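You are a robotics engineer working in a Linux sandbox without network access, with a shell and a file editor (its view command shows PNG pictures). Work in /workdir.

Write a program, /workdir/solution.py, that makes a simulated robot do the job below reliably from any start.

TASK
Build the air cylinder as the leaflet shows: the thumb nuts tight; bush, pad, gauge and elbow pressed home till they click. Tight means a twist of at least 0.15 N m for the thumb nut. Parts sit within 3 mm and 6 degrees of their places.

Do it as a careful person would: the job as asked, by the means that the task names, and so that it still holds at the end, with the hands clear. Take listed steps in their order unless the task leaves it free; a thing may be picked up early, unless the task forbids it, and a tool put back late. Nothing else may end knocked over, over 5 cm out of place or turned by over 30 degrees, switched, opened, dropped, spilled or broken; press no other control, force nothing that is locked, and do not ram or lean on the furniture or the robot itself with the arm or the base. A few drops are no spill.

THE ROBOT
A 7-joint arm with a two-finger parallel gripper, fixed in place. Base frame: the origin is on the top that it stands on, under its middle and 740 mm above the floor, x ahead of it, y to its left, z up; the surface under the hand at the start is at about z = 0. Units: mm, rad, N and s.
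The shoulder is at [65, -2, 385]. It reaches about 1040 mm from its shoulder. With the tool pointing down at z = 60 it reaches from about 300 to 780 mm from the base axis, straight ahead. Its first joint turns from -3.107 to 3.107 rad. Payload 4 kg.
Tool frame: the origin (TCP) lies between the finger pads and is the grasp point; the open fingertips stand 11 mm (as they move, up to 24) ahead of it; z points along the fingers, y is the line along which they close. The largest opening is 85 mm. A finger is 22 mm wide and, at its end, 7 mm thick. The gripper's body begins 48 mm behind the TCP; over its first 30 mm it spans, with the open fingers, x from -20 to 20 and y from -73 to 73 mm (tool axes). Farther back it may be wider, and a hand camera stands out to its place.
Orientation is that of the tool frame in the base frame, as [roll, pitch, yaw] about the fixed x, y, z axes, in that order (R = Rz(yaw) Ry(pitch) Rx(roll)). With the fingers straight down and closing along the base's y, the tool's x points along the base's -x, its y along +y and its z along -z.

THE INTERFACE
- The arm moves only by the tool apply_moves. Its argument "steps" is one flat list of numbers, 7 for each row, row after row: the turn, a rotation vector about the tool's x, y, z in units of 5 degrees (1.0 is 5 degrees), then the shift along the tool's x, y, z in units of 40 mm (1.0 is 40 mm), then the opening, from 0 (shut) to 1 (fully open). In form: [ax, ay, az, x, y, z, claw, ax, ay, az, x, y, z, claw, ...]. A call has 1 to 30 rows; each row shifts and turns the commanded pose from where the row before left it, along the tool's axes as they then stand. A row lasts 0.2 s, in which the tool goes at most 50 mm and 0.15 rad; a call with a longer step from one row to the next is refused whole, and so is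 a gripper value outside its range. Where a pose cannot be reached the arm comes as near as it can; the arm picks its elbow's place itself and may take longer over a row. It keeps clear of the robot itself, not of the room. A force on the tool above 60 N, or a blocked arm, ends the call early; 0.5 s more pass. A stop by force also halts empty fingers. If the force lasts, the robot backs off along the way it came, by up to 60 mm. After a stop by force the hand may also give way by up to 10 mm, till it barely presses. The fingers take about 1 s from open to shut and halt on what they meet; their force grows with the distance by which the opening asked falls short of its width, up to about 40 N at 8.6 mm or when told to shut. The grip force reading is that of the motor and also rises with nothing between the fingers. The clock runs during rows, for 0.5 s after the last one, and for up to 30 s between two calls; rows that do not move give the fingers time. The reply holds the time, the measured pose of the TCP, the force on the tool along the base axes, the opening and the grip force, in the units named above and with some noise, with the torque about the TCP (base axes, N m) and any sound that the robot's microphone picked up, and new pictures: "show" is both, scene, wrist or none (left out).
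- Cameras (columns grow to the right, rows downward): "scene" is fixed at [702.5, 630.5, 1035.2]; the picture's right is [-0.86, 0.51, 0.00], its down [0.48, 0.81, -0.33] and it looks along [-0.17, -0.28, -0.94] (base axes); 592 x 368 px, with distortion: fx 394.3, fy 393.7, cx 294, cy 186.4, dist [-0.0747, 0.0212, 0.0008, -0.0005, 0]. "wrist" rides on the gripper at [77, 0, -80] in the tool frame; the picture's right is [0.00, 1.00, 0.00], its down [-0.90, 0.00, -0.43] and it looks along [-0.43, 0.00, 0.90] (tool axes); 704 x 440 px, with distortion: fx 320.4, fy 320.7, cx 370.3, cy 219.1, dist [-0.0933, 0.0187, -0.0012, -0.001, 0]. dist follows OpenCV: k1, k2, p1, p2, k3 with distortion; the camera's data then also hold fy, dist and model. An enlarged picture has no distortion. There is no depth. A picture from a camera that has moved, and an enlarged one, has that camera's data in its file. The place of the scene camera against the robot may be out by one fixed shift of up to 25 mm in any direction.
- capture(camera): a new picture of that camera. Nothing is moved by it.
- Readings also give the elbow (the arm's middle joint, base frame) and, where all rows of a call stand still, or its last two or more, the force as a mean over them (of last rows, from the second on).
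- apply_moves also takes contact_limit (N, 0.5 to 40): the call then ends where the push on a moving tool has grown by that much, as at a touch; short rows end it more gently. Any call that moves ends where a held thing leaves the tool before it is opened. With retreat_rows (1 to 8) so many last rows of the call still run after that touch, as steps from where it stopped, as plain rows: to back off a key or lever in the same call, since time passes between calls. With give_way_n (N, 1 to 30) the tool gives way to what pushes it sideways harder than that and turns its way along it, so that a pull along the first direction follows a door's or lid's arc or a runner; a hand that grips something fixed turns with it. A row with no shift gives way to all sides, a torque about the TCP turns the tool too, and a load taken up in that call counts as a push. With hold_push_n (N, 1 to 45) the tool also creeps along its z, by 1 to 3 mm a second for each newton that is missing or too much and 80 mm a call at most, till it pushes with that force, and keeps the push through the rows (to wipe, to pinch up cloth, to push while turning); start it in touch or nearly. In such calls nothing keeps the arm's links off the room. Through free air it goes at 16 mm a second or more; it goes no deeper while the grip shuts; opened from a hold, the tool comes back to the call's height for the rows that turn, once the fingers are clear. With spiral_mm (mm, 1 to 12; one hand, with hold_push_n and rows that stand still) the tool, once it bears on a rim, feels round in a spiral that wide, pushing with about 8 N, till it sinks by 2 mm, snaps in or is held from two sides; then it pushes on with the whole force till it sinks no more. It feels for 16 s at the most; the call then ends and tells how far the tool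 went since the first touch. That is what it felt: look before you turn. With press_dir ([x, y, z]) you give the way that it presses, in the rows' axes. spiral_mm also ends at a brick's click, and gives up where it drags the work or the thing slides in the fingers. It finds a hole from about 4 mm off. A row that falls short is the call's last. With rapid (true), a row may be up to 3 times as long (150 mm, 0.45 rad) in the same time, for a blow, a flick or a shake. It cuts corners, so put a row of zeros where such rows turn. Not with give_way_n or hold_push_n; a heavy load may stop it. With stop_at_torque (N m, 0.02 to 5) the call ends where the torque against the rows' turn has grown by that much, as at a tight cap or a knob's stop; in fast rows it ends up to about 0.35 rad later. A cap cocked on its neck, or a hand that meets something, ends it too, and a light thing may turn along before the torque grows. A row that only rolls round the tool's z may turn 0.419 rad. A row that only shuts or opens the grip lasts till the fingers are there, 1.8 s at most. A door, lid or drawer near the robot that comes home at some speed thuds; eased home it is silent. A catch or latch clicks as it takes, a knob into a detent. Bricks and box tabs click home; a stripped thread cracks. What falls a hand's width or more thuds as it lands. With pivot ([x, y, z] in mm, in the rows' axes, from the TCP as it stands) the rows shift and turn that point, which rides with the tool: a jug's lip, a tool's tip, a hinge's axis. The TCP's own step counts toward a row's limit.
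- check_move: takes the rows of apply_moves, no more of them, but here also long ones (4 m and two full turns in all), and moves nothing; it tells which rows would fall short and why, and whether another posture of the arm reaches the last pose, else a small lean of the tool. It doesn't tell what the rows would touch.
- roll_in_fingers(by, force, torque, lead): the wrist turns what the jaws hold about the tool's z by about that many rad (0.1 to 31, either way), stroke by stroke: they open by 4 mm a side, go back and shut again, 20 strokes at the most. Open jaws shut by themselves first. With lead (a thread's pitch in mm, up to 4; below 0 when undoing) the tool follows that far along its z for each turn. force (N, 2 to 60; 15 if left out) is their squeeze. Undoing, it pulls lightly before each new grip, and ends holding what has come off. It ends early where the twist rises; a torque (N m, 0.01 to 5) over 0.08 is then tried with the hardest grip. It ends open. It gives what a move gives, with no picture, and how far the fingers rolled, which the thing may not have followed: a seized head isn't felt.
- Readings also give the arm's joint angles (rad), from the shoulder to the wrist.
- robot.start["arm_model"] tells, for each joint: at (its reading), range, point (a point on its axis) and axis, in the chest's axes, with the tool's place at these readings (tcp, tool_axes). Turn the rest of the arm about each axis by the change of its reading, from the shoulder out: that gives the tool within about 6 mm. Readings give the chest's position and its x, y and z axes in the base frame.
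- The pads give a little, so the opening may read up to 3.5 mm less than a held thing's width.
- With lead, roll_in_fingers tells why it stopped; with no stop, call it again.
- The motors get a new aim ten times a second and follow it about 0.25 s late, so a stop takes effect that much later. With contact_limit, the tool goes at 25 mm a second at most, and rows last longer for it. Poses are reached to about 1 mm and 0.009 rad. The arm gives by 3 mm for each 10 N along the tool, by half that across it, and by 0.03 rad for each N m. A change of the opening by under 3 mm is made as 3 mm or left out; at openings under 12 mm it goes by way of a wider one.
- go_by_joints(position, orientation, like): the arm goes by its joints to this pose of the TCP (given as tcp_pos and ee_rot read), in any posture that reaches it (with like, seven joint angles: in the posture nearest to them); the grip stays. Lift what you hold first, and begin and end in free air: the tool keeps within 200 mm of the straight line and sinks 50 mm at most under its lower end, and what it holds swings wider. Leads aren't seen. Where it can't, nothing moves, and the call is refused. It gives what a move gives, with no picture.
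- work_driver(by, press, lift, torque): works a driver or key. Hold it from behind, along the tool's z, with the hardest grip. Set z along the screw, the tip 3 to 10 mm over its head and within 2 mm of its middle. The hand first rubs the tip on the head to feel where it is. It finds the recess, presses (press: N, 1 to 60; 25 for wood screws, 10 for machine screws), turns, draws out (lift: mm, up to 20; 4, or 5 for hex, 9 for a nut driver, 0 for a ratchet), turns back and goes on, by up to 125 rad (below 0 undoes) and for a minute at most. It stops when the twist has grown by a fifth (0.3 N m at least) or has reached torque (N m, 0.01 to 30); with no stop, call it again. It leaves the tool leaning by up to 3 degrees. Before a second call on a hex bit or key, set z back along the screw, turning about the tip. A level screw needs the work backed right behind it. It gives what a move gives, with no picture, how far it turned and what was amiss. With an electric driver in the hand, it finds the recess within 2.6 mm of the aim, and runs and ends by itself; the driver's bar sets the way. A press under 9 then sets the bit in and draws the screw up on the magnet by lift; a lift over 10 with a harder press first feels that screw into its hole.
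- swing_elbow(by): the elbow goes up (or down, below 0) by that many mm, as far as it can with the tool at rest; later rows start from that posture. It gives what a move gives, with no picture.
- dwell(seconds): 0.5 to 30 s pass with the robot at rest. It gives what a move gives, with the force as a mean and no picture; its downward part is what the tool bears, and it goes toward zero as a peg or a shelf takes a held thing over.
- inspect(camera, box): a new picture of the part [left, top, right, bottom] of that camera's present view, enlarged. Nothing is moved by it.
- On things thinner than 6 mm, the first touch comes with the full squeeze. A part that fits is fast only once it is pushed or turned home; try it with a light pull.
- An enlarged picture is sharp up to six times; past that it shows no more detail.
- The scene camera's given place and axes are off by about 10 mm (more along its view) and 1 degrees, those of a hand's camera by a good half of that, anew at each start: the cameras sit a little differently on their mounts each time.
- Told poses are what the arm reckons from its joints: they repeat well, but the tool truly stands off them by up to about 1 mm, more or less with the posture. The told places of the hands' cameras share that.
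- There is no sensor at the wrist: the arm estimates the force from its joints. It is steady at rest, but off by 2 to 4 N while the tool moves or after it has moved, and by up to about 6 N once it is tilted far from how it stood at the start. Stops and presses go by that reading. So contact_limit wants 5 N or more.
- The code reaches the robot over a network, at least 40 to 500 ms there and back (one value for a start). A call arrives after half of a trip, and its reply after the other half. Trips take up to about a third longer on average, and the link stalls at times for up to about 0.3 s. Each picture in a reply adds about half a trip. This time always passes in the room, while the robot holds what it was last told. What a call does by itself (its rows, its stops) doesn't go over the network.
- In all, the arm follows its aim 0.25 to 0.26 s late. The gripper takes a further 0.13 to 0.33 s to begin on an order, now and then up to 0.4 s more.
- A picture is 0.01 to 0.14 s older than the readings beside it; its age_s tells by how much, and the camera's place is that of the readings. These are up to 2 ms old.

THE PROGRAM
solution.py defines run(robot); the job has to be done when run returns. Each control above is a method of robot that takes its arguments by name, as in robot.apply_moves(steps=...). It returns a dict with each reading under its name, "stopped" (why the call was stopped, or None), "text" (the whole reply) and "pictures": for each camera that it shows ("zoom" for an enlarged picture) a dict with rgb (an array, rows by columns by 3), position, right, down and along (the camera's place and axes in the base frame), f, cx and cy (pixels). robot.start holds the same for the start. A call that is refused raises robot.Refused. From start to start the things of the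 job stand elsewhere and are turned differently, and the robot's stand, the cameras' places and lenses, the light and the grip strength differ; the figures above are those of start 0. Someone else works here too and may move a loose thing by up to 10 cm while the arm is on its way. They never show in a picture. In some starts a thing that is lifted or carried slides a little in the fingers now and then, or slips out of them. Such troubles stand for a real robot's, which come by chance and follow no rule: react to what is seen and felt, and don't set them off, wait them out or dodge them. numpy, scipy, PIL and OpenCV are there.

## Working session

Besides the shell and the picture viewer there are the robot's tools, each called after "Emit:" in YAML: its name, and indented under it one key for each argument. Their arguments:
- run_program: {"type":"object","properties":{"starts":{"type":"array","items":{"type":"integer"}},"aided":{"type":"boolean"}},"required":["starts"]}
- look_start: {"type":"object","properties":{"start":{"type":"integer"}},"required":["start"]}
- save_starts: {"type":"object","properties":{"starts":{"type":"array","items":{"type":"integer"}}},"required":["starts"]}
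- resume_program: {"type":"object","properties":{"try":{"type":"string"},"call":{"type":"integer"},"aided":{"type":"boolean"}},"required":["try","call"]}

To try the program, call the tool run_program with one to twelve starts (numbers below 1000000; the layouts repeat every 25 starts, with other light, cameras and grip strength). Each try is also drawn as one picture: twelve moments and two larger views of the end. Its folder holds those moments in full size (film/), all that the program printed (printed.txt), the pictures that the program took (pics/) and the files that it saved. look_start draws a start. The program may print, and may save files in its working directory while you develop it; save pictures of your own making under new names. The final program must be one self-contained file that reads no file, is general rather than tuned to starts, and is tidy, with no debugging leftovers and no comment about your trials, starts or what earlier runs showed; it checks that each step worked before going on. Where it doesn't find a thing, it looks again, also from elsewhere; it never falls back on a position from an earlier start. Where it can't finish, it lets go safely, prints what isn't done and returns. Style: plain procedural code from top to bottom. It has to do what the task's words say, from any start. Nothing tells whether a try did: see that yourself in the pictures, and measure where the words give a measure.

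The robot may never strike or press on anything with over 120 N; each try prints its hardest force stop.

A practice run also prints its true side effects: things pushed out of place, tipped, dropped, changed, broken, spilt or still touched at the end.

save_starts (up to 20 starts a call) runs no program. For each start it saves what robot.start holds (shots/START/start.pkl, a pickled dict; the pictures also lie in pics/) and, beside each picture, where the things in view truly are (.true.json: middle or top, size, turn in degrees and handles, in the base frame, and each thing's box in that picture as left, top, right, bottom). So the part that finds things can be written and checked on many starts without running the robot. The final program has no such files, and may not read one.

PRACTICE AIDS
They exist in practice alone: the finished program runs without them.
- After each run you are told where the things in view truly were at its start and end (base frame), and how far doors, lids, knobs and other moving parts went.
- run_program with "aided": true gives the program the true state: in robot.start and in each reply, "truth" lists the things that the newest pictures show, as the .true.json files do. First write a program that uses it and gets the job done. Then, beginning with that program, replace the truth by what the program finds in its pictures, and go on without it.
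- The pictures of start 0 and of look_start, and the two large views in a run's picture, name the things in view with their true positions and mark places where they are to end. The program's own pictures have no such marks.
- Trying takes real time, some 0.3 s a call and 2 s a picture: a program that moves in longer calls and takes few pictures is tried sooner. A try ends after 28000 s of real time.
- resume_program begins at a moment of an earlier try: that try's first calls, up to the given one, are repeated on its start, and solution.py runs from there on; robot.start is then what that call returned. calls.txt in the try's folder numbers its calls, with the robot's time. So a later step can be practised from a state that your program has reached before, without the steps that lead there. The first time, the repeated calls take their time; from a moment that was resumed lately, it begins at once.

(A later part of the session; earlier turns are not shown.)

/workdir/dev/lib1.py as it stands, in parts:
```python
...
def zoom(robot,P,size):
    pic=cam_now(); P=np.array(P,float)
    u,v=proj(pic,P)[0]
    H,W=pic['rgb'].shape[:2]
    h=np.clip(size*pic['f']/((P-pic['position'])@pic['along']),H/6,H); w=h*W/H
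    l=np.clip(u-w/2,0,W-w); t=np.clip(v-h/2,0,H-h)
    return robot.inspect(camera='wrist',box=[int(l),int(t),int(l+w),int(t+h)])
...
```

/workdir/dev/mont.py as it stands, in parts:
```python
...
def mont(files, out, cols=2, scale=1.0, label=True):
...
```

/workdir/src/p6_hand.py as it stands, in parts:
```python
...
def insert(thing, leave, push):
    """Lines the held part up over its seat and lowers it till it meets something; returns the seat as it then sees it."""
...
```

Emit:
run_program:
  starts: [204,209,210,211,213,217,219,220,222,223,240,243]

```text
start 204: the program ran to its end; ended at 2123 s after 1005 calls; force stops 0; side effects: none; picture: runs/037_start204/film.png
truly, at the start (base frame, mm): clear barrel middle [407.0, 53.0, 35.0], turned -34.0 degrees; stop tube middle [218.0, 455.0, 10.0], turned -1.0 degrees; bumper ring middle [150.0, 448.0, 5.0], turned -165.0 degrees; return spring middle [439.0, 432.0, 22.0], turned -142.0 degrees; front cap middle [601.0, 12.0, 17.0], turned 80.0 degrees; thumb nut middle [481.0, 192.0, 11.0], turned 140.0 degrees; thumb nut middle [677.0, 280.0, 20.0], turned 70.0 degrees; thumb nut middle [517.0, 385.0, 11.0], turned -130.0 degrees; thumb nut middle [557.0, 106.0, 11.0], turned 106.0 degrees; guide bush middle [351.0, 322.0, 21.0], turned -37.0 degrees; rod pad middle [572.0, 433.0, 10.0], turned -156.0 degrees; small gauge middle [744.0, 343.0, 17.0], turned -63.0 degrees; port elbow middle [704.0, 213.0, 18.0], turned 68.0 degrees; nut board middle [642.0, 287.0, 11.0], turned 0.0 degrees
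truly, at the end (base frame, mm): clear barrel middle [420.0, 277.0, 65.0], turned 42.0 degrees; piston middle [421.0, 278.0, 102.0], turned 139.0 degrees; front cap middle [421.0, 277.0, 111.0], turned 90.0 degrees; thumb nut middle [389.0, 246.0, 126.0], turned 137.0 degrees; thumb nut middle [389.0, 308.0, 126.0], turned 54.0 degrees; thumb nut middle [451.0, 308.0, 126.0], turned -157.0 degrees; thumb nut middle [451.0, 246.0, 126.0], turned 40.0 degrees; guide bush middle [421.0, 277.0, 125.0], turned -162.0 degrees; rod pad middle [421.0, 278.0, 168.0], turned -33.0 degrees; small gauge middle [344.0, 277.0, 37.0], turned -63.0 degrees; port elbow middle [496.0, 271.0, 39.0], turned 0.0 degrees; nut board middle [642.0, 287.0, 11.0], turned 0.0 degrees; air cylinder leaflet middle [409.0, 589.0, 133.0], turned -1.0 degrees; piston board middle [198.0, 287.0, 14.0], turned 0.0 degrees
The air cylinder is built.

start 209: the program ran to its end; ended at 1681 s after 859 calls; force stops 0; side effects: none; picture: runs/037_start209/film.png
truly, at the start (base frame, mm): clear barrel middle [606.0, -7.0, 35.0], turned 53.0 degrees; piston middle [474.0, 74.0, 66.0], turned -21.0 degrees; stop tube middle [300.0, 20.0, 19.0], turned -98.0 degrees; bumper ring middle [510.0, -287.0, 5.0], turned 177.0 degrees; return spring middle [439.0, -194.0, 22.0], turned -1.0 degrees; front cap middle [912.0, -233.0, 18.0], turned -12.0 degrees; thumb nut middle [716.0, -511.0, 11.0], turned -30.0 degrees; thumb nut middle [465.0, -245.0, 11.0], turned -159.0 degrees; thumb nut middle [607.0, -93.0, 11.0], turned -16.0 degrees; thumb nut middle [649.0, -220.0, 19.0], turned 117.0 degrees; guide bush middle [330.0, 66.0, 22.0], turned -21.0 degrees; rod pad middle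 [673.0, -288.0, 19.0], turned -138.0 degrees; small gauge middle [688.0, -172.0, 17.0], turned -163.0 degrees; port elbow middle [573.0, -444.0, 19.0], turned -143.0 degrees
truly, at the end (base frame, mm): clear barrel middle [563.0, -172.0, 65.0], turned 113.0 degrees; piston middle [563.0, -172.0, 102.0], turned -52.0 degrees; front cap middle [563.0, -172.0, 111.0], turned 45.0 degrees; thumb nut middle [564.0, -128.0, 126.0], turned 115.0 degrees; thumb nut middle [564.0, -216.0, 126.0], turned 134.0 degrees; thumb nut middle [520.0, -172.0, 126.0], turned -141.0 degrees; thumb nut middle [607.0, -172.0, 126.0], turned 66.0 degrees; guide bush middle [563.0, -172.0, 125.0], turned -81.0 degrees; rod pad middle [563.0, -172.0, 168.0], turned -123.0 degrees; small gauge middle [510.0, -118.0, 37.0], turned 32.0 degrees; port elbow middle [614.0, -229.0, 39.0], turned -45.0 degrees; nut board middle [745.0, -303.0, 11.0], turned -45.0 degrees; air cylinder leaflet middle [787.0, 45.0, 133.0], turned -46.0 degrees; piston board middle [332.0, -55.0, 14.0], turned -33.0 degrees
The air cylinder is built.

start 210: the program ran to its end; ended at 2080 s after 982 calls; force stops 0; side effects: none; picture: runs/037_start210/film.png
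truly, at the start (base frame, mm): clear barrel middle [39.0, 400.0, 40.0], turned -125.0 degrees; piston middle [285.0, 400.0, 66.0], turned 137.0 degrees; stop tube middle [213.0, 58.0, 10.0], turned -109.0 degrees; bumper ring middle [160.0, 224.0, 14.0], turned 155.0 degrees; return spring middle [297.0, 171.0, 22.0], turned -135.0 degrees; front cap middle [453.0, 133.0, 17.0], turned 93.0 degrees; thumb nut middle [357.0, 400.0, 11.0], turned 66.0 degrees; thumb nut middle [547.0, 477.0, 11.0], turned 53.0 degrees; thumb nut middle [357.0, 353.0, 11.0], turned 21.0 degrees; thumb nut middle [342.0, 193.0, 11.0], turned 87.0 degrees; guide bush middle [157.0, 384.0, 22.0], turned 128.0 degrees; rod pad middle [607.0, 217.0, 19.0], turned -91.0 degrees; small gauge middle [429.0, 402.0, 17.0], turned -150.0 degrees; port elbow middle [302.0, 242.0, 17.0], turned 82.0 degrees; nut board middle [606.0, 282.0, 11.0], turned -6.0 degrees; piston board middle [141.0, 293.0, 14.0], turned -1.0 degrees
truly, at the end (base frame, mm): clear barrel middle [371.0, 277.0, 65.0], turned 99.0 degrees; piston middle [371.0, 276.0, 102.0], turned 168.0 degrees; front cap middle [371.0, 276.0, 111.0], turned 90.0 degrees; thumb nut middle [401.0, 308.0, 126.0], turned 33.0 degrees; thumb nut middle [401.0, 246.0, 126.0], turned 53.0 degrees; thumb nut middle [339.0, 246.0, 126.0], turned -74.0 degrees; thumb nut middle [339.0, 308.0, 126.0], turned 13.0 degrees; guide bush middle [371.0, 276.0, 125.0], turned -21.0 degrees; rod pad middle [371.0, 276.0, 168.0], turned -59.0 degrees; port elbow middle [446.0, 271.0, 39.0], turned -3.0 degrees; nut board middle [606.0, 282.0, 11.0], turned -6.0 degrees; air cylinder leaflet middle [296.0, 577.0, 133.0], turned 5.0 degrees; piston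 board middle [141.0, 293.0, 14.0], turned -1.0 degrees
The air cylinder is built.

start 211: the program ran to its end; ended at 585 s after 254 calls; force stops 0; side effects: none; picture: runs/037_start211/film.png
truly, at the start (base frame, mm): clear barrel middle [137.0, 543.0, 35.0], turned 41.0 degrees; piston middle [227.0, 147.0, 75.0], turned -45.0 degrees; stop tube middle [295.0, 441.0, 10.0], turned 65.0 degrees; bumper ring middle [197.0, 377.0, 10.0], turned -165.0 degrees; return spring middle [501.0, 316.0, 30.0], turned -11.0 degrees; front cap middle [563.0, 12.0, 17.0], turned -106.0 degrees; thumb nut middle [382.0, 120.0, 11.0], turned 180.0 degrees; thumb nut middle [673.0, 233.0, 20.0], turned -54.0 degrees; thumb nut middle [665.0, 277.0, 20.0], turned 165.0 degrees; thumb nut middle [451.0, 440.0, 11.0], turned 92.0 degrees; guide bush middle [495.0, 177.0, 13.0], turned -174.0 degrees; rod pad middle [506.0, 104.0, 10.0], turned 67.0 degrees; small gauge middle [394.0, 164.0, 17.0], turned -57.0 degrees; port elbow middle [774.0, 268.0, 9.0], turned 178.0 degrees; solenoid coil middle [-9.0, 379.0, 22.0], turned 0.0 degrees; solenoid coil middle [-9.0, 317.0, 22.0], turned 0.0 degrees
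truly, at the end (base frame, mm): clear barrel middle [420.0, 276.0, 65.0], turned -124.0 degrees; piston middle [420.0, 276.0, 102.0], turned -56.0 degrees; stop tube middle [420.0, 276.0, 60.0], turned 130.0 degrees; bumper ring middle [-1.0, 690.0, 11.0], turned 144.0 degrees; return spring middle [501.0, 316.0, 30.0], turned -11.0 degrees; front cap middle [563.0, 12.0, 17.0], turned -106.0 degrees; thumb nut middle [382.0, 120.0, 11.0], turned 180.0 degrees; thumb nut middle [673.0, 233.0, 20.0], turned -54.0 degrees; thumb nut middle [665.0, 277.0, 20.0], turned 165.0 degrees; thumb nut middle [451.0, 440.0, 11.0], turned 92.0 degrees; guide bush middle [495.0, 177.0, 13.0], turned -174.0 degrees; rod pad middle [506.0, 104.0, 10.0], turned 67.0 degrees; small gauge middle [394.0, 164.0, 17.0], turned -57.0 degrees; port elbow middle [774.0, 268.0, 9.0], turned 178.0 degrees; solenoid coil middle [-81.0, 379.0, 22.0], turned 0.0 degrees; solenoid coil middle [-9.0, 379.0, 22.0], turned 0.0 degrees
Trying again: the ring slipped out of the fingers.
Stopped: no ring was found within reach.
Not done: ring, spring, cap, nut, nut, nut, nut, bush, pad, gauge, elbow, tightening the thumb nuts.

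start 213: the program ran to its end; ended at 2100 s after 1039 calls; force stops 0; side effects: none; picture: runs/037_start213/film.png
truly, at the start (base frame, mm): clear barrel middle [65.0, -256.0, 35.0], turned 12.0 degrees; piston middle [465.0, -154.0, 66.0], turned -105.0 degrees; stop tube middle [376.0, -407.0, 10.0], turned -166.0 degrees; bumper ring middle [424.0, -375.0, 5.0], turned -2.0 degrees; return spring middle [156.0, -470.0, 22.0], turned 35.0 degrees; front cap middle [339.0, -605.0, 26.0], turned -32.0 degrees; thumb nut middle [179.0, -555.0, 11.0], turned -67.0 degrees; thumb nut middle [269.0, -826.0, 11.0], turned -170.0 degrees; thumb nut middle [382.0, -473.0, 11.0], turned -82.0 degrees; thumb nut middle [126.0, -719.0, 11.0], turned -166.0 degrees; guide bush middle [167.0, -411.0, 13.0], turned -87.0 degrees; rod pad middle [147.0, -819.0, 10.0], turned 77.0 degrees; small gauge middle [401.0, -744.0, 26.0], turned 38.0 degrees; port elbow middle [242.0, -409.0, 17.0], turned -115.0 degrees; air cylinder leaflet middle [576.0, -449.0, 133.0], turned -92.0 degrees; solenoid coil middle [379.0, -41.0, 22.0], turned -90.0 degrees
truly, at the end (base frame, mm): clear barrel middle [278.0, -470.0, 65.0], turned 12.0 degrees; piston middle [278.0, -471.0, 102.0], turned -151.0 degrees; front cap middle [278.0, -471.0, 111.0], turned 0.0 degrees; thumb nut middle [308.0, -501.0, 126.0], turned 26.0 degrees; thumb nut middle [308.0, -439.0, 126.0], turned 107.0 degrees; thumb nut middle [246.0, -439.0, 126.0], turned -149.0 degrees; thumb nut middle [246.0, -501.0, 126.0], turned 149.0 degrees; guide bush middle [278.0, -471.0, 125.0], turned -102.0 degrees; rod pad middle [278.0, -471.0, 168.0], turned 119.0 degrees; small gauge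 middle [277.0, -394.0, 37.0], turned 8.0 degrees; port elbow middle [272.0, -546.0, 39.0], turned -89.0 degrees; nut board middle [287.0, -692.0, 11.0], turned -90.0 degrees; air cylinder leaflet middle [576.0, -449.0, 133.0], turned -92.0 degrees; piston board middle [287.0, -248.0, 14.0], turned -90.0 degrees
The air cylinder is built.

start 217: the program ran to its end; ended at 2033 s after 865 calls; force stops 0; side effects: none; picture: runs/037_start217/film.png
truly, at the start (base frame, mm): clear barrel middle [306.0, 210.0, 41.0], turned -50.0 degrees; piston middle [136.0, 476.0, 66.0], turned -47.0 degrees; stop tube middle [513.0, 151.0, 10.0], turned 68.0 degrees; bumper ring middle [474.0, 244.0, 13.0], turned -29.0 degrees; return spring middle [84.0, 379.0, 22.0], turned 163.0 degrees; front cap middle [524.0, 357.0, 18.0], turned -5.0 degrees; thumb nut middle [495.0, 434.0, 11.0], turned -11.0 degrees; thumb nut middle [425.0, 367.0, 11.0], turned 112.0 degrees; thumb nut middle [385.0, 225.0, 19.0], turned 62.0 degrees; thumb nut middle [689.0, 430.0, 11.0], turned -111.0 degrees; guide bush middle [277.0, 354.0, 22.0], turned -15.0 degrees; rod pad middle [441.0, 162.0, 10.0], turned 164.0 degrees; small gauge middle [683.0, 375.0, 26.0], turned -64.0 degrees; port elbow middle [748.0, 391.0, 9.0], turned 9.0 degrees; nut board middle [671.0, 258.0, 11.0], turned -11.0 degrees; air cylinder leaflet middle [416.0, 585.0, 133.0], turned 1.0 degrees
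truly, at the end (base frame, mm): clear barrel middle [420.0, 277.0, 65.0], turned -49.0 degrees; piston middle [420.0, 277.0, 102.0], turned -86.0 degrees; return spring middle [419.0, 277.0, 72.0], turned 144.0 degrees; front cap middle [419.0, 278.0, 111.0], turned 0.0 degrees; thumb nut middle [451.0, 246.0, 126.0], turned -35.0 degrees; thumb nut middle [451.0, 308.0, 126.0], turned 52.0 degrees; thumb nut middle [389.0, 246.0, 126.0], turned -71.0 degrees; thumb nut middle [389.0, 308.0, 126.0], turned -165.0 degrees; guide bush middle [419.0, 278.0, 125.0], turned 0.0 degrees; rod pad middle [420.0, 277.0, 168.0], turned 178.0 degrees; small gauge middle [344.0, 277.0, 37.0], turned -34.0 degrees; port elbow middle [496.0, 271.0, 39.0], turned -2.0 degrees; nut board middle [671.0, 258.0, 11.0], turned -11.0 degrees; air cylinder leaflet middle [416.0, 585.0, 133.0], turned 1.0 degrees; piston board middle [198.0, 287.0, 14.0], turned 0.0 degrees
The air cylinder is built.

start 219: the program ran to its end; ended at 2301 s after 930 calls; force stops 0; side effects: none; picture: runs/037_start219/film.png
truly, at the start (base frame, mm): clear barrel middle [348.0, 91.0, 44.0], turned 85.0 degrees; piston middle [482.0, 306.0, 66.0], turned -65.0 degrees; stop tube middle [315.0, 478.0, 10.0], turned -147.0 degrees; bumper ring middle [583.0, 317.0, 5.0], turned 12.0 degrees; return spring middle [554.0, 61.0, 22.0], turned 95.0 degrees; front cap middle [697.0, 275.0, 26.0], turned -76.0 degrees; thumb nut middle [881.0, 66.0, 11.0], turned 79.0 degrees; thumb nut middle [564.0, 116.0, 11.0], turned -134.0 degrees; thumb nut middle [476.0, 101.0, 11.0], turned -173.0 degrees; thumb nut middle [821.0, 354.0, 20.0], turned -136.0 degrees; guide bush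 middle [656.0, 182.0, 21.0], turned -129.0 degrees; rod pad middle [596.0, 371.0, 10.0], turned 131.0 degrees; small gauge middle [713.0, 105.0, 17.0], turned -70.0 degrees; port elbow middle [508.0, 198.0, 17.0], turned 33.0 degrees; piston board middle [319.0, 190.0, 14.0], turned 11.0 degrees; solenoid coil middle [141.0, 329.0, 22.0], turned 0.0 degrees
truly, at the end (base frame, mm): clear barrel middle [570.0, 227.0, 65.0], turned 70.0 degrees; piston middle [570.0, 227.0, 102.0], turned -65.0 degrees; stop tube middle [570.0, 227.0, 60.0], turned 43.0 degrees; bumper ring middle [570.0, 227.0, 75.0], turned -75.0 degrees; return spring middle [571.0, 228.0, 72.0], turned 129.0 degrees; front cap middle [569.0, 227.0, 111.0], turned -90.0 degrees; thumb nut middle [539.0, 258.0, 126.0], turned 34.0 degrees; thumb nut middle [539.0, 196.0, 126.0], turned 155.0 degrees; thumb nut middle [601.0, 258.0, 126.0], turned 176.0 degrees; thumb nut middle [601.0, 196.0, 126.0], turned 152.0 degrees; guide bush middle [570.0, 227.0, 125.0], turned -67.0 degrees; rod pad middle [570.0, 227.0, 168.0], turned -124.0 degrees; small gauge middle [494.0, 227.0, 37.0], turned 20.0 degrees; port elbow middle [279.0, 597.0, 9.0], turned 73.0 degrees; valve island leaflet middle [-135.0, 511.0, 133.0], turned 0.0 degrees; solenoid coil middle [69.0, 329.0, 22.0], turned 0.0 degrees
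Trying again: the elbow slipped out of the fingers.
Trying again: the pad slipped out of the fingers.
Stopped: no elbow was found within reach.
Not done: elbow.

start 220: the program ran to its end; ended at 1739 s after 893 calls; force stops 0; side effects: none; picture: runs/037_start220/film.png
truly, at the start (base frame, mm): clear barrel middle [243.0, 279.0, 44.0], turned 52.0 degrees; piston middle [414.0, 430.0, 66.0], turned -118.0 degrees; stop tube middle [385.0, 101.0, 19.0], turned -96.0 degrees; bumper ring middle [605.0, 374.0, 5.0], turned 122.0 degrees; return spring middle [201.0, 388.0, 22.0], turned -123.0 degrees; front cap middle [749.0, 288.0, 27.0], turned 64.0 degrees; thumb nut middle [610.0, 163.0, 11.0], turned -17.0 degrees; thumb nut middle [557.0, 161.0, 11.0], turned -77.0 degrees; thumb nut middle [499.0, 165.0, 11.0], turned -133.0 degrees; thumb nut middle [807.0, 459.0, 11.0], turned -16.0 degrees; guide bush middle [222.0, 458.0, 13.0], turned -101.0 degrees; rod pad middle [508.0, 415.0, 10.0], turned -44.0 degrees; small gauge middle [616.0, 439.0, 17.0], turned 83.0 degrees; port elbow middle [659.0, 111.0, 9.0], turned 60.0 degrees; piston board middle [317.0, 203.0, 14.0], turned 19.0 degrees
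truly, at the end (base frame, mm): clear barrel middle [521.0, 277.0, 65.0], turned -11.0 degrees; piston middle [521.0, 277.0, 102.0], turned 2.0 degrees; front cap middle [521.0, 278.0, 111.0], turned 90.0 degrees; thumb nut middle [551.0, 246.0, 126.0], turned -73.0 degrees; thumb nut middle [551.0, 308.0, 126.0], turned -94.0 degrees; thumb nut middle [489.0, 246.0, 126.0], turned -83.0 degrees; thumb nut middle [489.0, 308.0, 126.0], turned -85.0 degrees; guide bush middle [521.0, 278.0, 125.0], turned -176.0 degrees; rod pad middle [521.0, 277.0, 168.0], turned -29.0 degrees; small gauge middle [444.0, 277.0, 37.0], turned -52.0 degrees; port elbow middle [596.0, 271.0, 39.0], turned 1.0 degrees; nut board middle [742.0, 287.0, 11.0], turned 0.0 degrees; air cylinder leaflet middle [551.0, 590.0, 133.0], turned 1.0 degrees; piston board middle [317.0, 203.0, 14.0], turned 19.0 degrees
The air cylinder is built.

start 222: the program ran to its end; ended at 2061 s after 970 calls; force stops 0; side effects: none; picture: runs/037_start222/film.png
truly, at the start (base frame, mm): clear barrel middle [665.0, 152.0, 40.0], turned -109.0 degrees; piston middle [794.0, 73.0, 66.0], turned -111.0 degrees; stop tube middle [847.0, 210.0, 19.0], turned 166.0 degrees; bumper ring middle [580.0, 462.0, 5.0], turned 22.0 degrees; return spring middle [464.0, 145.0, 22.0], turned 169.0 degrees; front cap middle [369.0, 223.0, 26.0], turned 179.0 degrees; thumb nut middle [446.0, 472.0, 11.0], turned -142.0 degrees; thumb nut middle [516.0, 392.0, 11.0], turned -131.0 degrees; thumb nut middle [279.0, 94.0, 11.0], turned 178.0 degrees; thumb nut middle [441.0, 318.0, 19.0], turned -89.0 degrees; guide bush middle [577.0, 391.0, 13.0], turned -138.0 degrees; rod pad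 middle [286.0, 400.0, 19.0], turned -89.0 degrees; small gauge middle [165.0, 286.0, 17.0], turned -166.0 degrees; port elbow middle [165.0, 189.0, 19.0], turned 147.0 degrees; air cylinder leaflet middle [528.0, -26.0, 133.0], turned 176.0 degrees
truly, at the end (base frame, mm): front cap middle [531.0, 273.0, 111.0], turned 180.0 degrees; thumb nut middle [499.0, 304.0, 126.0], turned 147.0 degrees; thumb nut middle [499.0, 242.0, 126.0], turned -175.0 degrees; thumb nut middle [561.0, 242.0, 126.0], turned 67.0 degrees; thumb nut middle [561.0, 304.0, 126.0], turned 157.0 degrees; guide bush middle [531.0, 273.0, 125.0], turned 147.0 degrees; rod pad middle [531.0, 273.0, 168.0], turned -119.0 degrees; small gauge middle [606.0, 273.0, 37.0], turned 37.0 degrees; port elbow middle [454.0, 278.0, 39.0], turned 179.0 degrees; nut board middle [317.0, 278.0, 11.0], turned 179.0 degrees; air cylinder leaflet middle [528.0, -26.0, 133.0], turned 176.0 degrees; piston board middle [770.0, 276.0, 14.0], turned 178.0 degrees
Trying again: there is no way to put the part down.
The air cylinder is built.

start 223: the program ran to its end; ended at 821 s after 399 calls; force stops 0; side effects: ac barrel on the floor; picture: runs/037_start223/film.png
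truly, at the start (base frame, mm): clear barrel middle [347.0, 98.0, 35.0], turned 125.0 degrees; piston middle [368.0, 410.0, 66.0], turned -37.0 degrees; stop tube middle [378.0, 305.0, 18.0], turned -43.0 degrees; bumper ring middle [449.0, 378.0, 5.0], turned 12.0 degrees; return spring middle [555.0, 358.0, 22.0], turned 79.0 degrees; front cap middle [716.0, 226.0, 27.0], turned -124.0 degrees; thumb nut middle [542.0, 424.0, 11.0], turned -30.0 degrees; thumb nut middle [436.0, 124.0, 11.0], turned -81.0 degrees; thumb nut middle [619.0, 457.0, 11.0], turned -65.0 degrees; thumb nut middle [529.0, 168.0, 11.0], turned -27.0 degrees; guide bush middle [558.0, 236.0, 21.0], turned 10.0 degrees; rod pad middle [783.0, 50.0, 10.0], turned -32.0 degrees; small gauge middle [810.0, 324.0, 17.0], turned 67.0 degrees; port elbow middle [807.0, 219.0, 9.0], turned -114.0 degrees
truly, at the end (base frame, mm): piston middle [464.0, 284.0, 89.0], turned -84.0 degrees; stop tube middle [483.0, 266.0, 50.0], turned 59.0 degrees; bumper ring middle [449.0, 378.0, 5.0], turned 12.0 degrees; return spring middle [555.0, 358.0, 22.0], turned 79.0 degrees; front cap middle [716.0, 226.0, 27.0], turned -124.0 degrees; thumb nut middle [542.0, 424.0, 11.0], turned -30.0 degrees; thumb nut middle [435.0, 122.0, 11.0], turned -83.0 degrees; thumb nut middle [619.0, 457.0, 11.0], turned -65.0 degrees; thumb nut middle [530.0, 135.0, 11.0], turned 20.0 degrees; guide bush middle [558.0, 236.0, 21.0], turned 10.0 degrees; rod pad middle [783.0, 50.0, 10.0], turned -32.0 degrees; small gauge middle [810.0, 324.0, 17.0], turned 67.0 degrees; port elbow middle [807.0, 219.0, 9.0], turned -114.0 degrees; solenoid coil middle [-31.0, 379.0, 22.0], turned 0.0 degrees; solenoid coil middle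 [41.0, 379.0, 22.0], turned 0.0 degrees; solenoid coil middle [-31.0, 317.0, 22.0], turned 0.0 degrees
Trying again: the barrel slipped out of the fingers.
Trying again: the tube slipped out of the fingers.
Stopped: no tube was found within reach.
Not done: tube, ring, spring, cap, nut, nut, nut, nut, bush, pad, gauge, elbow, tightening the thumb nuts.

start 240: the program ran to its end; ended at 1951 s after 1024 calls; force stops 0; side effects: none; picture: runs/037_start240/film.png
truly, at the start (base frame, mm): clear barrel middle [820.0, -40.0, 35.0], turned 69.0 degrees; piston middle [573.0, 42.0, 66.0], turned 19.0 degrees; stop tube middle [639.0, 0.0, 10.0], turned -2.0 degrees; bumper ring middle [462.0, 290.0, 5.0], turned -56.0 degrees; return spring middle [698.0, 104.0, 31.0], turned 156.0 degrees; front cap middle [446.0, 64.0, 17.0], turned -180.0 degrees; thumb nut middle [399.0, 272.0, 11.0], turned -179.0 degrees; thumb nut middle [604.0, 334.0, 11.0], turned 171.0 degrees; thumb nut middle [620.0, 264.0, 11.0], turned 86.0 degrees; thumb nut middle [424.0, 182.0, 11.0], turned 36.0 degrees; guide bush middle [690.0, 335.0, 13.0], turned 65.0 degrees; rod pad middle [388.0, 405.0, 10.0], turned -125.0 degrees; small gauge middle [526.0, 110.0, 17.0], turned -15.0 degrees; port elbow middle [215.0, -1.0, 17.0], turned 69.0 degrees; nut board middle [305.0, 101.0, 11.0], turned 180.0 degrees; air cylinder leaflet middle [530.0, -133.0, 133.0], turned 180.0 degrees
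truly, at the end (base frame, mm): clear barrel middle [530.0, 173.0, 65.0], turned -170.0 degrees; piston middle [530.0, 174.0, 102.0], turned 34.0 degrees; return spring middle [530.0, 175.0, 72.0], turned 166.0 degrees; front cap middle [530.0, 174.0, 111.0], turned -180.0 degrees; thumb nut middle [499.0, 204.0, 126.0], turned 92.0 degrees; thumb nut middle [561.0, 142.0, 126.0], turned 114.0 degrees; thumb nut middle [499.0, 142.0, 126.0], turned 35.0 degrees; thumb nut middle [561.0, 204.0, 126.0], turned -130.0 degrees; guide bush middle [530.0, 174.0, 125.0], turned 34.0 degrees; rod pad middle [530.0, 174.0, 168.0], turned -154.0 degrees; small gauge middle [606.0, 173.0, 37.0], turned 91.0 degrees; port elbow middle [454.0, 178.0, 39.0], turned 177.0 degrees; nut board middle [305.0, 101.0, 11.0], turned 180.0 degrees; air cylinder leaflet middle [530.0, -133.0, 133.0], turned 180.0 degrees; piston board middle [785.0, 164.0, 14.0], turned 180.0 degrees
The air cylinder is built.

start 243: the program ran to its end; ended at 564 s after 271 calls; force stops 0; side effects: ac tube on the floor; picture: runs/037_start243/film.png
truly, at the start (base frame, mm): clear barrel middle [375.0, 391.0, 40.0], turned -82.0 degrees; stop tube middle [570.0, 409.0, 10.0], turned 0.0 degrees; bumper ring middle [499.0, 284.0, 10.0], turned 22.0 degrees; return spring middle [547.0, 46.0, 22.0], turned 113.0 degrees; front cap middle [665.0, 351.0, 17.0], turned -24.0 degrees; thumb nut middle [751.0, 48.0, 11.0], turned 123.0 degrees; thumb nut middle [538.0, 109.0, 11.0], turned -18.0 degrees; thumb nut middle [699.0, 68.0, 11.0], turned 79.0 degrees; thumb nut middle [566.0, 341.0, 11.0], turned 21.0 degrees; guide bush middle [479.0, 358.0, 13.0], turned 111.0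 degrees; rod pad middle [774.0, 275.0, 19.0], turned -99.0 degrees; small gauge middle [833.0, 56.0, 17.0], turned -64.0 degrees; port elbow middle [866.0, 397.0, 9.0], turned 22.0 degrees
truly, at the end (base frame, mm): clear barrel middle [571.0, 227.0, 65.0], turned 160.0 degrees; piston middle [571.0, 227.0, 102.0], turned -169.0 degrees; bumper ring middle [224.0, 474.0, 5.0], turned 68.0 degrees; return spring middle [547.0, 46.0, 22.0], turned 113.0 degrees; front cap middle [665.0, 351.0, 17.0], turned -24.0 degrees; thumb nut middle [751.0, 48.0, 11.0], turned 123.0 degrees; thumb nut middle [538.0, 109.0, 11.0], turned -18.0 degrees; thumb nut middle [699.0, 68.0, 11.0], turned 79.0 degrees; thumb nut middle [566.0, 341.0, 11.0], turned 21.0 degrees; guide bush middle [479.0, 358.0, 13.0], turned 111.0 degrees; rod pad middle [774.0, 275.0, 19.0], turned -99.0 degrees; small gauge middle [833.0, 56.0, 17.0], turned -64.0 degrees; port elbow middle [866.0, 397.0, 9.0], turned 22.0 degrees; solenoid coil middle [69.0, 329.0, 22.0], turned 0.0 degrees; solenoid coil middle [141.0, 329.0, 22.0], turned 0.0 degrees; solenoid coil middle [69.0, 267.0, 22.0], turned 0.0 degrees
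Trying again: the tube slipped out of the fingers.
Stopped: no tube was found within reach.
Not done: tube, ring, spring, cap, nut, nut, nut, nut, bush, pad, gauge, elbow, tightening the thumb nuts.
```

```bash
cd /workdir; sort -k3 -n /tmp/mem.log | tail -1; for k in 211 219 223 243; do echo "== $k"; grep -B6 -A7 "TROUBLE .* slipped" runs/037_start$k/log.txt | sed -E 's/; the commanded pose is now the measured one//' | cut -c1-170; done
```

```text
Mem:            3984        2588         803          13         849        1396
== 211
[163 364s] locate ring 35.00 [1.9, 1.89, 1.87, 1.34]
[163 364s]   at 1.90 [196.9 374.5   6.8] tilt 39.65 low 0.13 moved [ 0.1  0.4 -0.1]
[163 364s] plan seat 3.80 23 [13, 30] -51.60
[166 374s] pick ring agree 0.93 merit 0.81 shift [-0.2 -0.5  0. ] open 37
[169 378s] gripped 22.80 of 23 off [ 0.2 -1.   0.2] 42.80
[172 385s]   < apply_moves stopped in row 18: the held thing left the tool q [ 1.2  0.6  0.1  1.6  0.   1.2 -1.5] F [-1.5 -0.2 -0.5] | joints allow a turn about the tool'
[173 389s] TROUBLE the ring slipped out of the fingers
[177 396s] locate ring 35.00 [-0.67]
[181 405s] locate ring 170 [-0.44]
[185 414s] locate ring 100 [-0.59]
[211 462s]     no route
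[211 462s]     no route
[211 462s]     no route
[211 462s]     no route
== 219
[73 216s]   at 1.61 [486.3 193.3  15.7] tilt 90.12 low 7.14 moved [19.9 23.5 -0.9]
[77 225s] locate elbow 48.50 [1.57, 1.57, 1.17, 1.09]
[77 225s]   at 1.57 [486.3 193.5  16. ] tilt 90.86 low 7.25 moved [-0.   0.2  0.1]
[79 234s] pick elbow agree 0.81 merit 0.49 shift [-0.1 -0.2 -0.1] open 51.00
[82 240s] gripped 36.80 of 37.00 off [-0.6 -0.3 -0.4] 30.10
[86 254s]   < apply_moves stopped in row 13: the held thing left the tool q [ 1.3  0.9  0.3  1.4 -0.5  1.1 -1.1] F [2.1 0.8 0.8] | joints allow a turn about the tool's z 
[87 258s] TROUBLE the elbow slipped out of the fingers
[91 267s] locate elbow 48.50 [-1.09]
[95 273s] locate elbow 170 [0.75, 0.72, 0.7, 0.67]
[95 273s] room ring False
[95 273s] room bush False
[95 273s] room nut False
[95 273s] room piston False
[95 273s] room cap False
--
[760 1860s] locate pad 40.00 [1.8, 1.78, 1.14, 1.1]
[760 1860s]   at 1.80 [595.5 371.   -0.1] tilt 0.10 low -0.08 moved [ 0.1 -0.8  1.4]
[760 1860s] plan seat 1.69 32 [0, 0] -124.52
[764 1878s] pick pad agree 0.75 merit 0.92 shift [ 0.3 -0.1 -0.5] open 46
[767 1884s] gripped 31.20 of 32 off [ 0.1 -0.7 -0.7] 29.70
[769 1887s]   < apply_moves stopped in row 3: the held thing left the tool q [ 0.8  1.2  0.6  1.  -0.6  1.1 -1.3] F [ 0.4  0.7 -1. ] | joints allow a turn about the tool'
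[770 1891s] TROUBLE the pad slipped out of the fingers
[775 1903s] locate pad 40.00 [1.76, 1.76, 1.09, 1.04]
[775 1903s]   at 1.79 [596.6 372.2  -0. ] tilt 0.63 low -0.01 moved [ 0.1  0.4 -0. ]
[775 1903s] plan seat 1.70 32 [0, 0] -115.36
[778 1917s] pick pad agree 0.71 merit 0.87 shift [ 0.2 -0.2 -0.5] open 46
[781 1924s] gripped 32.00 of 32 off [-0.7  0.5 -0.4] 30.00
[788 1938s] load pad 0.78 0.80 shift [-0.6 -0.4  1.9] turn [ 0.1  0.1 -0. ] w 32.00
[788 1938s] drift [-0.5 -0.5 -0. ] 0.60
== 223
[55 147s] locate barrel 65.00 [1.19, 1.17, 1.15]
[55 147s]   at 1.20 [347.8  97.1  -1.3] tilt 0.41 low -1.32 moved [-0.5 -0.1  0.2]
[55 147s] plan seat 1.44 54 [15, 15] 163.99
[57 152s] pick barrel agree 0.73 merit 0.52 shift [-0.2  0.7  0.1] open 68
[60 156s] gripped 53.60 of 54 off [ 0.8 -0.6  0.3] 32.80
[62 159s]   < apply_moves stopped in row 4: the held thing left the tool q [ 0.6  0.7  0.4  2.  -0.4  0.7  0.3] F [ 1.6  0.3 -1.9] | joints allow a turn about the tool's 
[63 162s] TROUBLE the barrel slipped out of the fingers
[67 169s] locate barrel 65.00 [-0.32]
[71 177s] locate barrel 170 [1.31, 1.24, -0.29]
[71 177s]   at 1.31 [477.6 152.3  24.6] tilt 90.01 low -2.31 moved [115.1  85.7  24.6]
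[75 186s] locate barrel 65.00 [1.51, 1.49, 1.48, 0.74]
[75 186s]   at 1.51 [463.8 220.4  25.5] tilt 89.67 low -1.40 moved [ 0.6 -0.4  1.1]
[75 186s] plan bench 2.61 54 [30, 60] -163.24
[77 195s] pick barrel agree 0.69 merit 0.57 shift [0.2 0.4 0. ] open 68
--
[285 591s] locate tube 40.00 [1.52, 1.48, 1.02, 1.0]
[285 591s]   at 1.52 [639.8  46.4  11.4] tilt 83.60 low -0.53 moved [ 0.7 -0.6 -1.7]
[285 591s] plan seat 4.55 24.60 [24, 60] 141.29
[287 597s] pick tube agree 0.85 merit 0.63 shift [ 0.3  0.3 -0.3] open 38.60
[290 601s] gripped 24.00 of 24.60 off [-0.3  0.3 -0.1] 33.60
[294 607s]   < apply_moves stopped in row 5: the held thing left the tool q [ 0.5  0.9  0.4  1.2  0.1  1.1 -1.8] F [ 1.  -0.3 -2.5] | joints allow a turn about the tool's
[295 611s] TROUBLE the tube slipped out of the fingers
[299 618s] locate tube 40.00 [1.38, 1.05, 1.03, 0.95]
[299 618s]   at 1.40 [652.   22.   11.5] tilt 86.17 low -0.65 moved [ 12.4 -36.2  11. ]
[303 626s] locate tube 40.00 [1.4, 1.39, 1.09, 1.07]
[303 626s]   at 1.40 [652.   22.1  11.7] tilt 93.90 low -0.50 moved [-0.   0.   0.2]
[303 626s] plan seat 4.68 24.60 [26, 60] -98.93
[305 631s] pick tube agree 0.85 merit 0.65 shift [ 0.5  0.3 -0.3] open 38.60
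[308 635s] gripped 24.40 of 24.60 off [0.2 0.1 0.3] 34.20
== 243
[173 355s] locate tube 40.00 [1.93, 1.9, 0.52]
[173 355s]   at 1.94 [573.7 414.3   1.9] tilt 0.49 low 1.90 moved [ 2.5  6.  -0.6]
[173 355s] plan seat 6.17 24.60 [45, 45] 79.66
[175 359s] pick tube agree 0.90 merit 0.92 shift [ 0.8 -0.5 -0.5] open 30.60
[178 363s] gripped 21.60 of 24.60 off [ 1.3  0.5 -2.3] 34.70
[184 372s]   < apply_moves stopped in row 1: the held thing left the tool q [-0.2  1.1 -0.7  1.1 -0.2  1.3  2. ] F [-0.2  4.4 -2.4] | joints allow a turn about the tool's
[185 376s] TROUBLE the tube slipped out of the fingers
[192 398s] locate tube 40.00 []
[197 408s] locate tube 170 []
[201 416s] locate tube 100 []
[236 481s] stock ring 1.79 [224.7 474.2   5.6] 3.10
[236 481s] stock cap 1.78 [665.7 350.7  17.2] 0.82
[236 481s] stock gauge 1.77 [833.2  54.7  18.2] 0.79
[236 481s] stock nut 1.67 [566.1 340.4  11.5] 2.40
```

View /workdir/runs/037_start223/film.png

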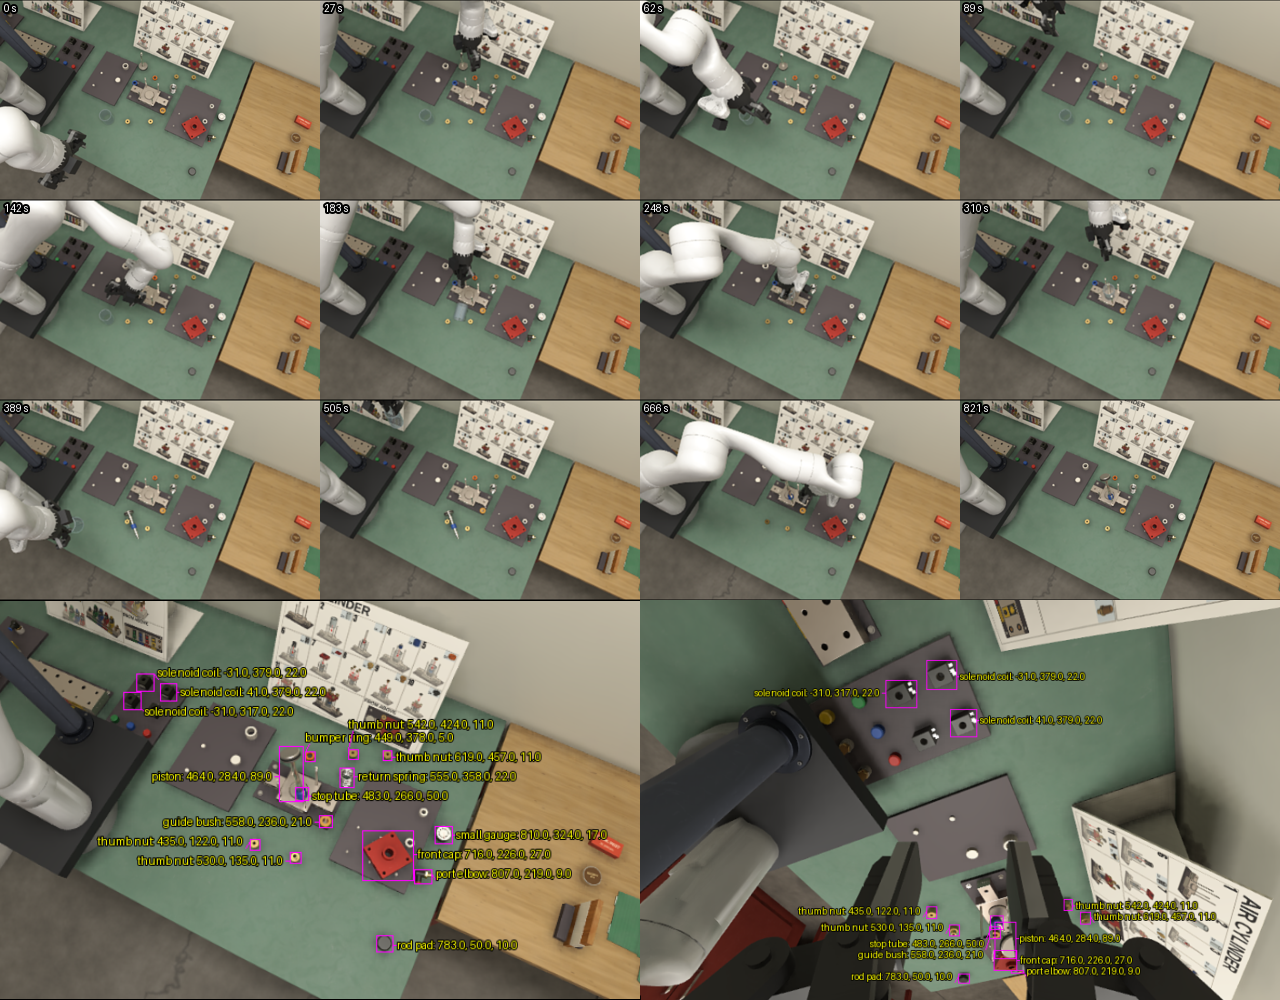

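```bash
cd /workdir && sed -n '/TROUBLE the barrel/,/^\[2[89][0-9] /p' runs/037_start223/log.txt | grep -v "stock\|no route" | sed -E 's/; the commanded pose is now the measured one//' | cut -c1-190 | head -90; echo; grep -n "^\[17[0-9]\|^\[18[0-9]" runs/037_start243/log.txt | cut -c1-200
```

```text
[63 162s] TROUBLE the barrel slipped out of the fingers
[67 169s] locate barrel 65.00 [-0.32]
[71 177s] locate barrel 170 [1.31, 1.24, -0.29]
[71 177s]   at 1.31 [477.6 152.3  24.6] tilt 90.01 low -2.31 moved [115.1  85.7  24.6]
[75 186s] locate barrel 65.00 [1.51, 1.49, 1.48, 0.74]
[75 186s]   at 1.51 [463.8 220.4  25.5] tilt 89.67 low -1.40 moved [ 0.6 -0.4  1.1]
[75 186s] plan bench 2.61 54 [30, 60] -163.24
[77 195s] pick barrel agree 0.69 merit 0.57 shift [0.2 0.4 0. ] open 68
[80 200s] gripped 53.60 of 54 off [ 0.1 -0.3 -0.5] 33.00
[84 209s] load barrel 0.76 0.60 shift [-0.6  0.1  0.1] turn [ 0.1 -0.1  0.2] w 53.60
[95 227s] locate barrel 65.00 [1.12, 1.11, 1.07]
[95 227s]   at 1.12 [581.1  65.4  -0.9] tilt 0.32 low -0.87 moved [0.5 0.4 0.3]
[95 227s] plan seat 1.04 54 [0, 0] -103.27
[97 230s] pick barrel agree 0.71 merit 0.35 shift [-0.6  0.1 -0.4] open 68
[100 235s] gripped 53.60 of 54 off [ 1.1  0.2 -0. ] 33.00
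[104 242s] load barrel 0.75 0.74 shift [-0.5  0.2 -0.3] turn [-0.2  0.2 -0. ] w 53.60
[108 246s] load barrel 0.48 0.48 shift [0.4 0.1 1.2] turn [-0.1  0.3 -0. ] w 53.60
[108 246s] drift [-0.8  0.6 -0.3] 0.61
[111 249s] lined [ 0.  -0.5  0.2] F [0.2 0.6 1.4]
[112 251s] lowered to 33.78 of 30 off [ 0.2 -0.8] F [-1.  -1.5  0. ]
[117 254s] load barrel 0.61 0.42 shift [-1.  -0.4  2.4] turn [-0.2  1.3  0. ] w 53.60
[117 254s] drift [-0.9  0.5 -0.2] 0.60
[119 256s] lined [0.2 0.2 0.2] F [ 0.7 -1.2 -2.4]
[120 258s] lowered to 31.66 of 30 off [-0.2 -0.4] F [ 0.  -2.1 -0.2]
[128 269s] check barrel 2 1.48 [-0.3  0.1 -0.4] [-0.1 -0.1  0.9]
[132 276s] locate piston 95.50 [1.59, 1.58]
[132 276s]   at 1.59 [368.8 410.1  -1.2] tilt 0.17 low -1.20 moved [-0.3 -1.5  0.7]
[132 276s] plan seat 1.27 12 [0, 0] 51.65
[134 282s] pick piston agree 0.67 merit 0.84 shift [-0.1  0.3  0. ] open 26
[137 287s] gripped 12.00 of 12 off [ 0.  -0.   0.1] 34.40
[141 293s] load piston 0.62 0.57 shift [-1.8  0.   0.7] turn [ 0.2  0.7 -0. ] w 12.00
[143 295s] load piston 0.65 0.62 shift [-0.3 -0.   0. ] turn [0.  0.1 0. ] w 12.00
[143 295s] drift [-0.3  0.5  0.5] 0.52
[144 296s] lined [-0.6  0.  -0.1] F [ 1.  -0.7 -1.6]
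[145 300s] lowered to 36.36 of 36 off [-0.3 -0.1] F [-0.8 -0.2 -2.3]
[152 310s] check piston 2 1.25 [ 0.2  0.3 -0.4] [-0.1 -0.2  1.9]
[156 317s] locate tube 40.00 [1.79, 1.78, 0.93]
[156 317s]   at 1.80 [378.7 305.    7. ] tilt 0.16 low 6.96 moved [ 0.2 -0.4  1.4]
[156 317s] plan seat 2.80 24.60 [0, 0] -55.01
[158 322s] pick tube agree 0.90 merit 0.84 shift [-0.1 -0.4  0. ] open 38.60
[161 326s] gripped 24.00 of 24.60 off [-0.1 -0.1 -0. ] 34.00
[168 339s] load tube 0.39 0.85 shift [-0.8  0.1 -5.9] turn [-0.8 -0.1  0.5] w 24.00
[168 339s] drift [0.2 0.1 0.6] 0.64
[169 341s] lined [-0.2 -0.4  0.1] F [ 1.8 -0.2 -0.4]
[170 346s] lowered to 88.90 of 91 off [0.2 0.4] F [-0.6 -0.9  1.2]
[177 354s] check tube 2 0.86 [-0.8  0.3 -3.3] [ 0.8 -5.1  5.5]
[181 361s] locate tube 40.00 []
[186 373s] locate tube 170 []
[190 381s] locate tube 100 []
[249 515s]   < go_by_joints None q [ 0.4  0.4 -0.   1.4  0.   1.3 -0. ] F [ 1.  -0.1 -1.6] | 
[257 546s] locate tube 40.00 [1.39, 1.1, 0.95, 0.94]
[261 555s] locate tube 40.00 [1.49, 1.49, 1.01, 0.99]
[261 555s]   at 1.49 [479.1 109.6  10.9] tilt 84.20 low -1.06 moved [ 0.4 -0.3 -0.5]
[261 555s] plan bench 1.42 24.60 [6, 0] -159.38
[263 559s] pick tube agree 0.69 merit 0.54 shift [ 0.2 -0.1 -0. ] open 38.60
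[266 563s] gripped 24.00 of 24.60 off [ 0.3  0.1 -0.2] 34.30
[270 569s] load tube 0.73 0.74 shift [-1.1  0.1  0.3] turn [-0.  -0.3 -0. ] w 24.00
[281 584s] locate tube 40.00 [1.39, 1.34, 1.06, 1.04]

79:[173 355s] locate tube 40.00 [1.93, 1.9, 0.52]
80:[173 355s]   at 1.94 [573.7 414.3   1.9] tilt 0.49 low 1.90 moved [ 2.5  6.  -0.6]
81:[173 355s] plan seat 6.17 24.60 [45, 45] 79.66
82:[175 359s] pick tube agree 0.90 merit 0.92 shift [ 0.8 -0.5 -0.5] open 30.60
83:[178 363s] gripped 21.60 of 24.60 off [ 1.3  0.5 -2.3] 34.70
84:[184 372s]   < apply_moves stopped in row 1: the held thing left the tool; the commanded pose is now the measured one q [-0.2  1.1 -0.7  1.1 -0.2  1.3  2. ] F [-0.2  4.4 -2.4] | joints allow a turn
85:[185 376s] TROUBLE the tube slipped out of the fingers
```

```bash
cd /workdir && cat dev/mont.py; ls runs/037_start223/pics | grep png | tr '\n' ' '; sed -n '168,194p' runs/037_start223/calls.txt | tr '\n' ';'; ls runs/037_start223/film
```

```text
import sys, cv2, numpy as np
def mont(files, out, cols=2, scale=1.0, label=True):
    ims=[cv2.imread(f) if isinstance(f,str) else f for f in files]
    h=max(i.shape[0] for i in ims); w=max(i.shape[1] for i in ims)
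    rows=(len(ims)+cols-1)//cols
    M=np.zeros((rows*h,cols*w,3),np.uint8)
    for k,i in enumerate(ims):
        i=i.copy()
        if label and isinstance(files[k],str): cv2.putText(i,files[k][-32:],(3,12),0,0.4,(0,255,255),1)
        M[k//cols*h:k//cols*h+i.shape[0],k%cols*w:k%cols*w+i.shape[1]]=i
    if scale!=1: M=cv2.resize(M,None,fx=scale,fy=scale,interpolation=cv2.INTER_AREA if scale<1 else cv2.INTER_CUBIC)
    cv2.imwrite(out,M)
if __name__=='__main__':
    mont(sys.argv[4:],sys.argv[1],int(sys.argv[2]),float(sys.argv[3]))
000_scene.png 000_wrist.png 004_zoom.png 010_zoom.png 012_zoom.png 015_zoom.png 017_zoom.png 020_zoom.png 022_zoom.png 025_zoom.png 027_zoom.png 033_zoom.png 036_zoom.png 038_zoom.png 041_zoom.png 043_zoom.png 045_zoom.png 048_zoom.png 050_zoom.png 053_zoom.png 057_zoom.png 061_zoom.png 064_zoom.png 070_zoom.png 072_zoom.png 075_zoom.png 084_zoom.png 086_zoom.png 089_zoom.png 091_zoom.png 094_zoom.png 096_zoom.png 099_zoom.png 107_zoom.png 117_zoom.png 119_zoom.png 121_zoom.png 129_zoom.png 133_zoom.png 143_zoom.png 153_zoom.png 155_zoom.png 157_zoom.png 160_zoom.png 162_zoom.png 170_zoom.png 172_zoom.png 179_zoom.png 182_zoom.png 184_zoom.png 186_zoom.png 188_zoom.png 199_zoom.png 207_zoom.png 209_zoom.png 211_zoom.png 213_zoom.png 216_zoom.png 219_zoom.png 221_zoom.png 223_zoom.png 225_zoom.png 228_zoom.png 231_zoom.png 233_zoom.png 235_zoom.png 237_zoom.png 239_zoom.png 241_zoom.png 244_zoom.png 246_zoom.png 248_zoom.png 250_zoom.png 252_zoom.png 254_zoom.png 257_zoom.png 260_zoom.png 262_zoom.png 264_zoom.png 266_zoom.png 268_zoom.png 271_zoom.png 274_zoom.png 276_zoom.png 278_zoom.png 280_zoom.png 282_zoom.png 285_zoom.png 290_zoom.png 294_zoom.png 296_zoom.png 298_zoom.png 300_zoom.png 302_zoom.png 310_zoom.png 319_zoom.png 321_zoom.png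 323_zoom.png 325_zoom.png 327_zoom.png 338_zoom.png 340_zoom.png 342_zoom.png 344_zoom.png 346_zoom.png 355_zoom.png 364_zoom.png 366_zoom.png 369_zoom.png 371_zoom.png 373_zoom.png 375_zoom.png 377_zoom.png 379_zoom.png 381_zoom.png 383_zoom.png 385_zoom.png 387_zoom.png 390_zoom.png 392_zoom.png 394_zoom.png 396_zoom.png 398_zoom.png 400_zoom.png 402_zoom.png 404_zoom.png 406_zoom.png 408_zoom.png 410_zoom.png 412_zoom.png 415_zoom.png 417_zoom.png 419_zoom.png 421_zoom.png 423_zoom.png 425_zoom.png 427_zoom.png 429_zoom.png 431_zoom.png 433_zoom.png 436_zoom.png 438_zoom.png 440_zoom.png 445_zoom.png 168 339.4 s inspect;169 340.6 s apply_moves;170 345.5 s apply_moves;171 346.7 s apply_moves;172 347.6 s apply_moves;173 348.9 s apply_moves;174 350.7 s apply_moves;175 350.8 s inspect;176 354.2 s apply_moves;177 354.2 s inspect;178 357.7 s apply_moves;179 357.8 s inspect;180 361.2 s apply_moves;181 361.2 s inspect;182 365.2 s apply_moves;183 365.2 s inspect;184 371.9 s apply_moves;185 372.7 s apply_moves;186 372.7 s inspect;187 377.3 s apply_moves;188 377.4 s inspect;189 381.1 s apply_moves;190 381.1 s inspect;191 383.2 s apply_moves;192 383.3 s inspect;193 388.9 s apply_moves;194 388.9 s inspect;00_0s.png
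01_27s.png
02_62s.png
03_89s.png
04_142s.png
05_183s.png
06_248s.png
07_310s.png
08_389s.png
09_505s.png
10_666s.png
11_821s.png
```

```bash
cd /workdir && cat > dev/pics.py <<'EOF'
import sys,glob
sys.path.insert(0,'/workdir/dev')
from mont import mont
import cv2
run='/workdir/runs/'+sys.argv[1]; a,b=int(sys.argv[2]),int(sys.argv[3])
calls=[int(l.split()[0]) for l in open(run+'/calls.txt') if 'inspect' in l]
pics=sorted(glob.glob(run+'/pics/*zoom.png'),key=lambda f:int(f.split('/')[-1].split('_')[0]))
print(len(calls),len(pics))
ims=[]
for c,p in zip(calls,pics):
    if a<=c<=b:
        im=cv2.resize(cv2.imread(p),(440,275),interpolation=cv2.INTER_AREA); cv2.putText(im,str(c),(4,18),0,0.6,(0,255,255),2); ims.append(im)
mont(ims,'/tmp/p.png',3)
EOF
python3 dev/pics.py 037_start223 160 191
```

```text
142 142
```

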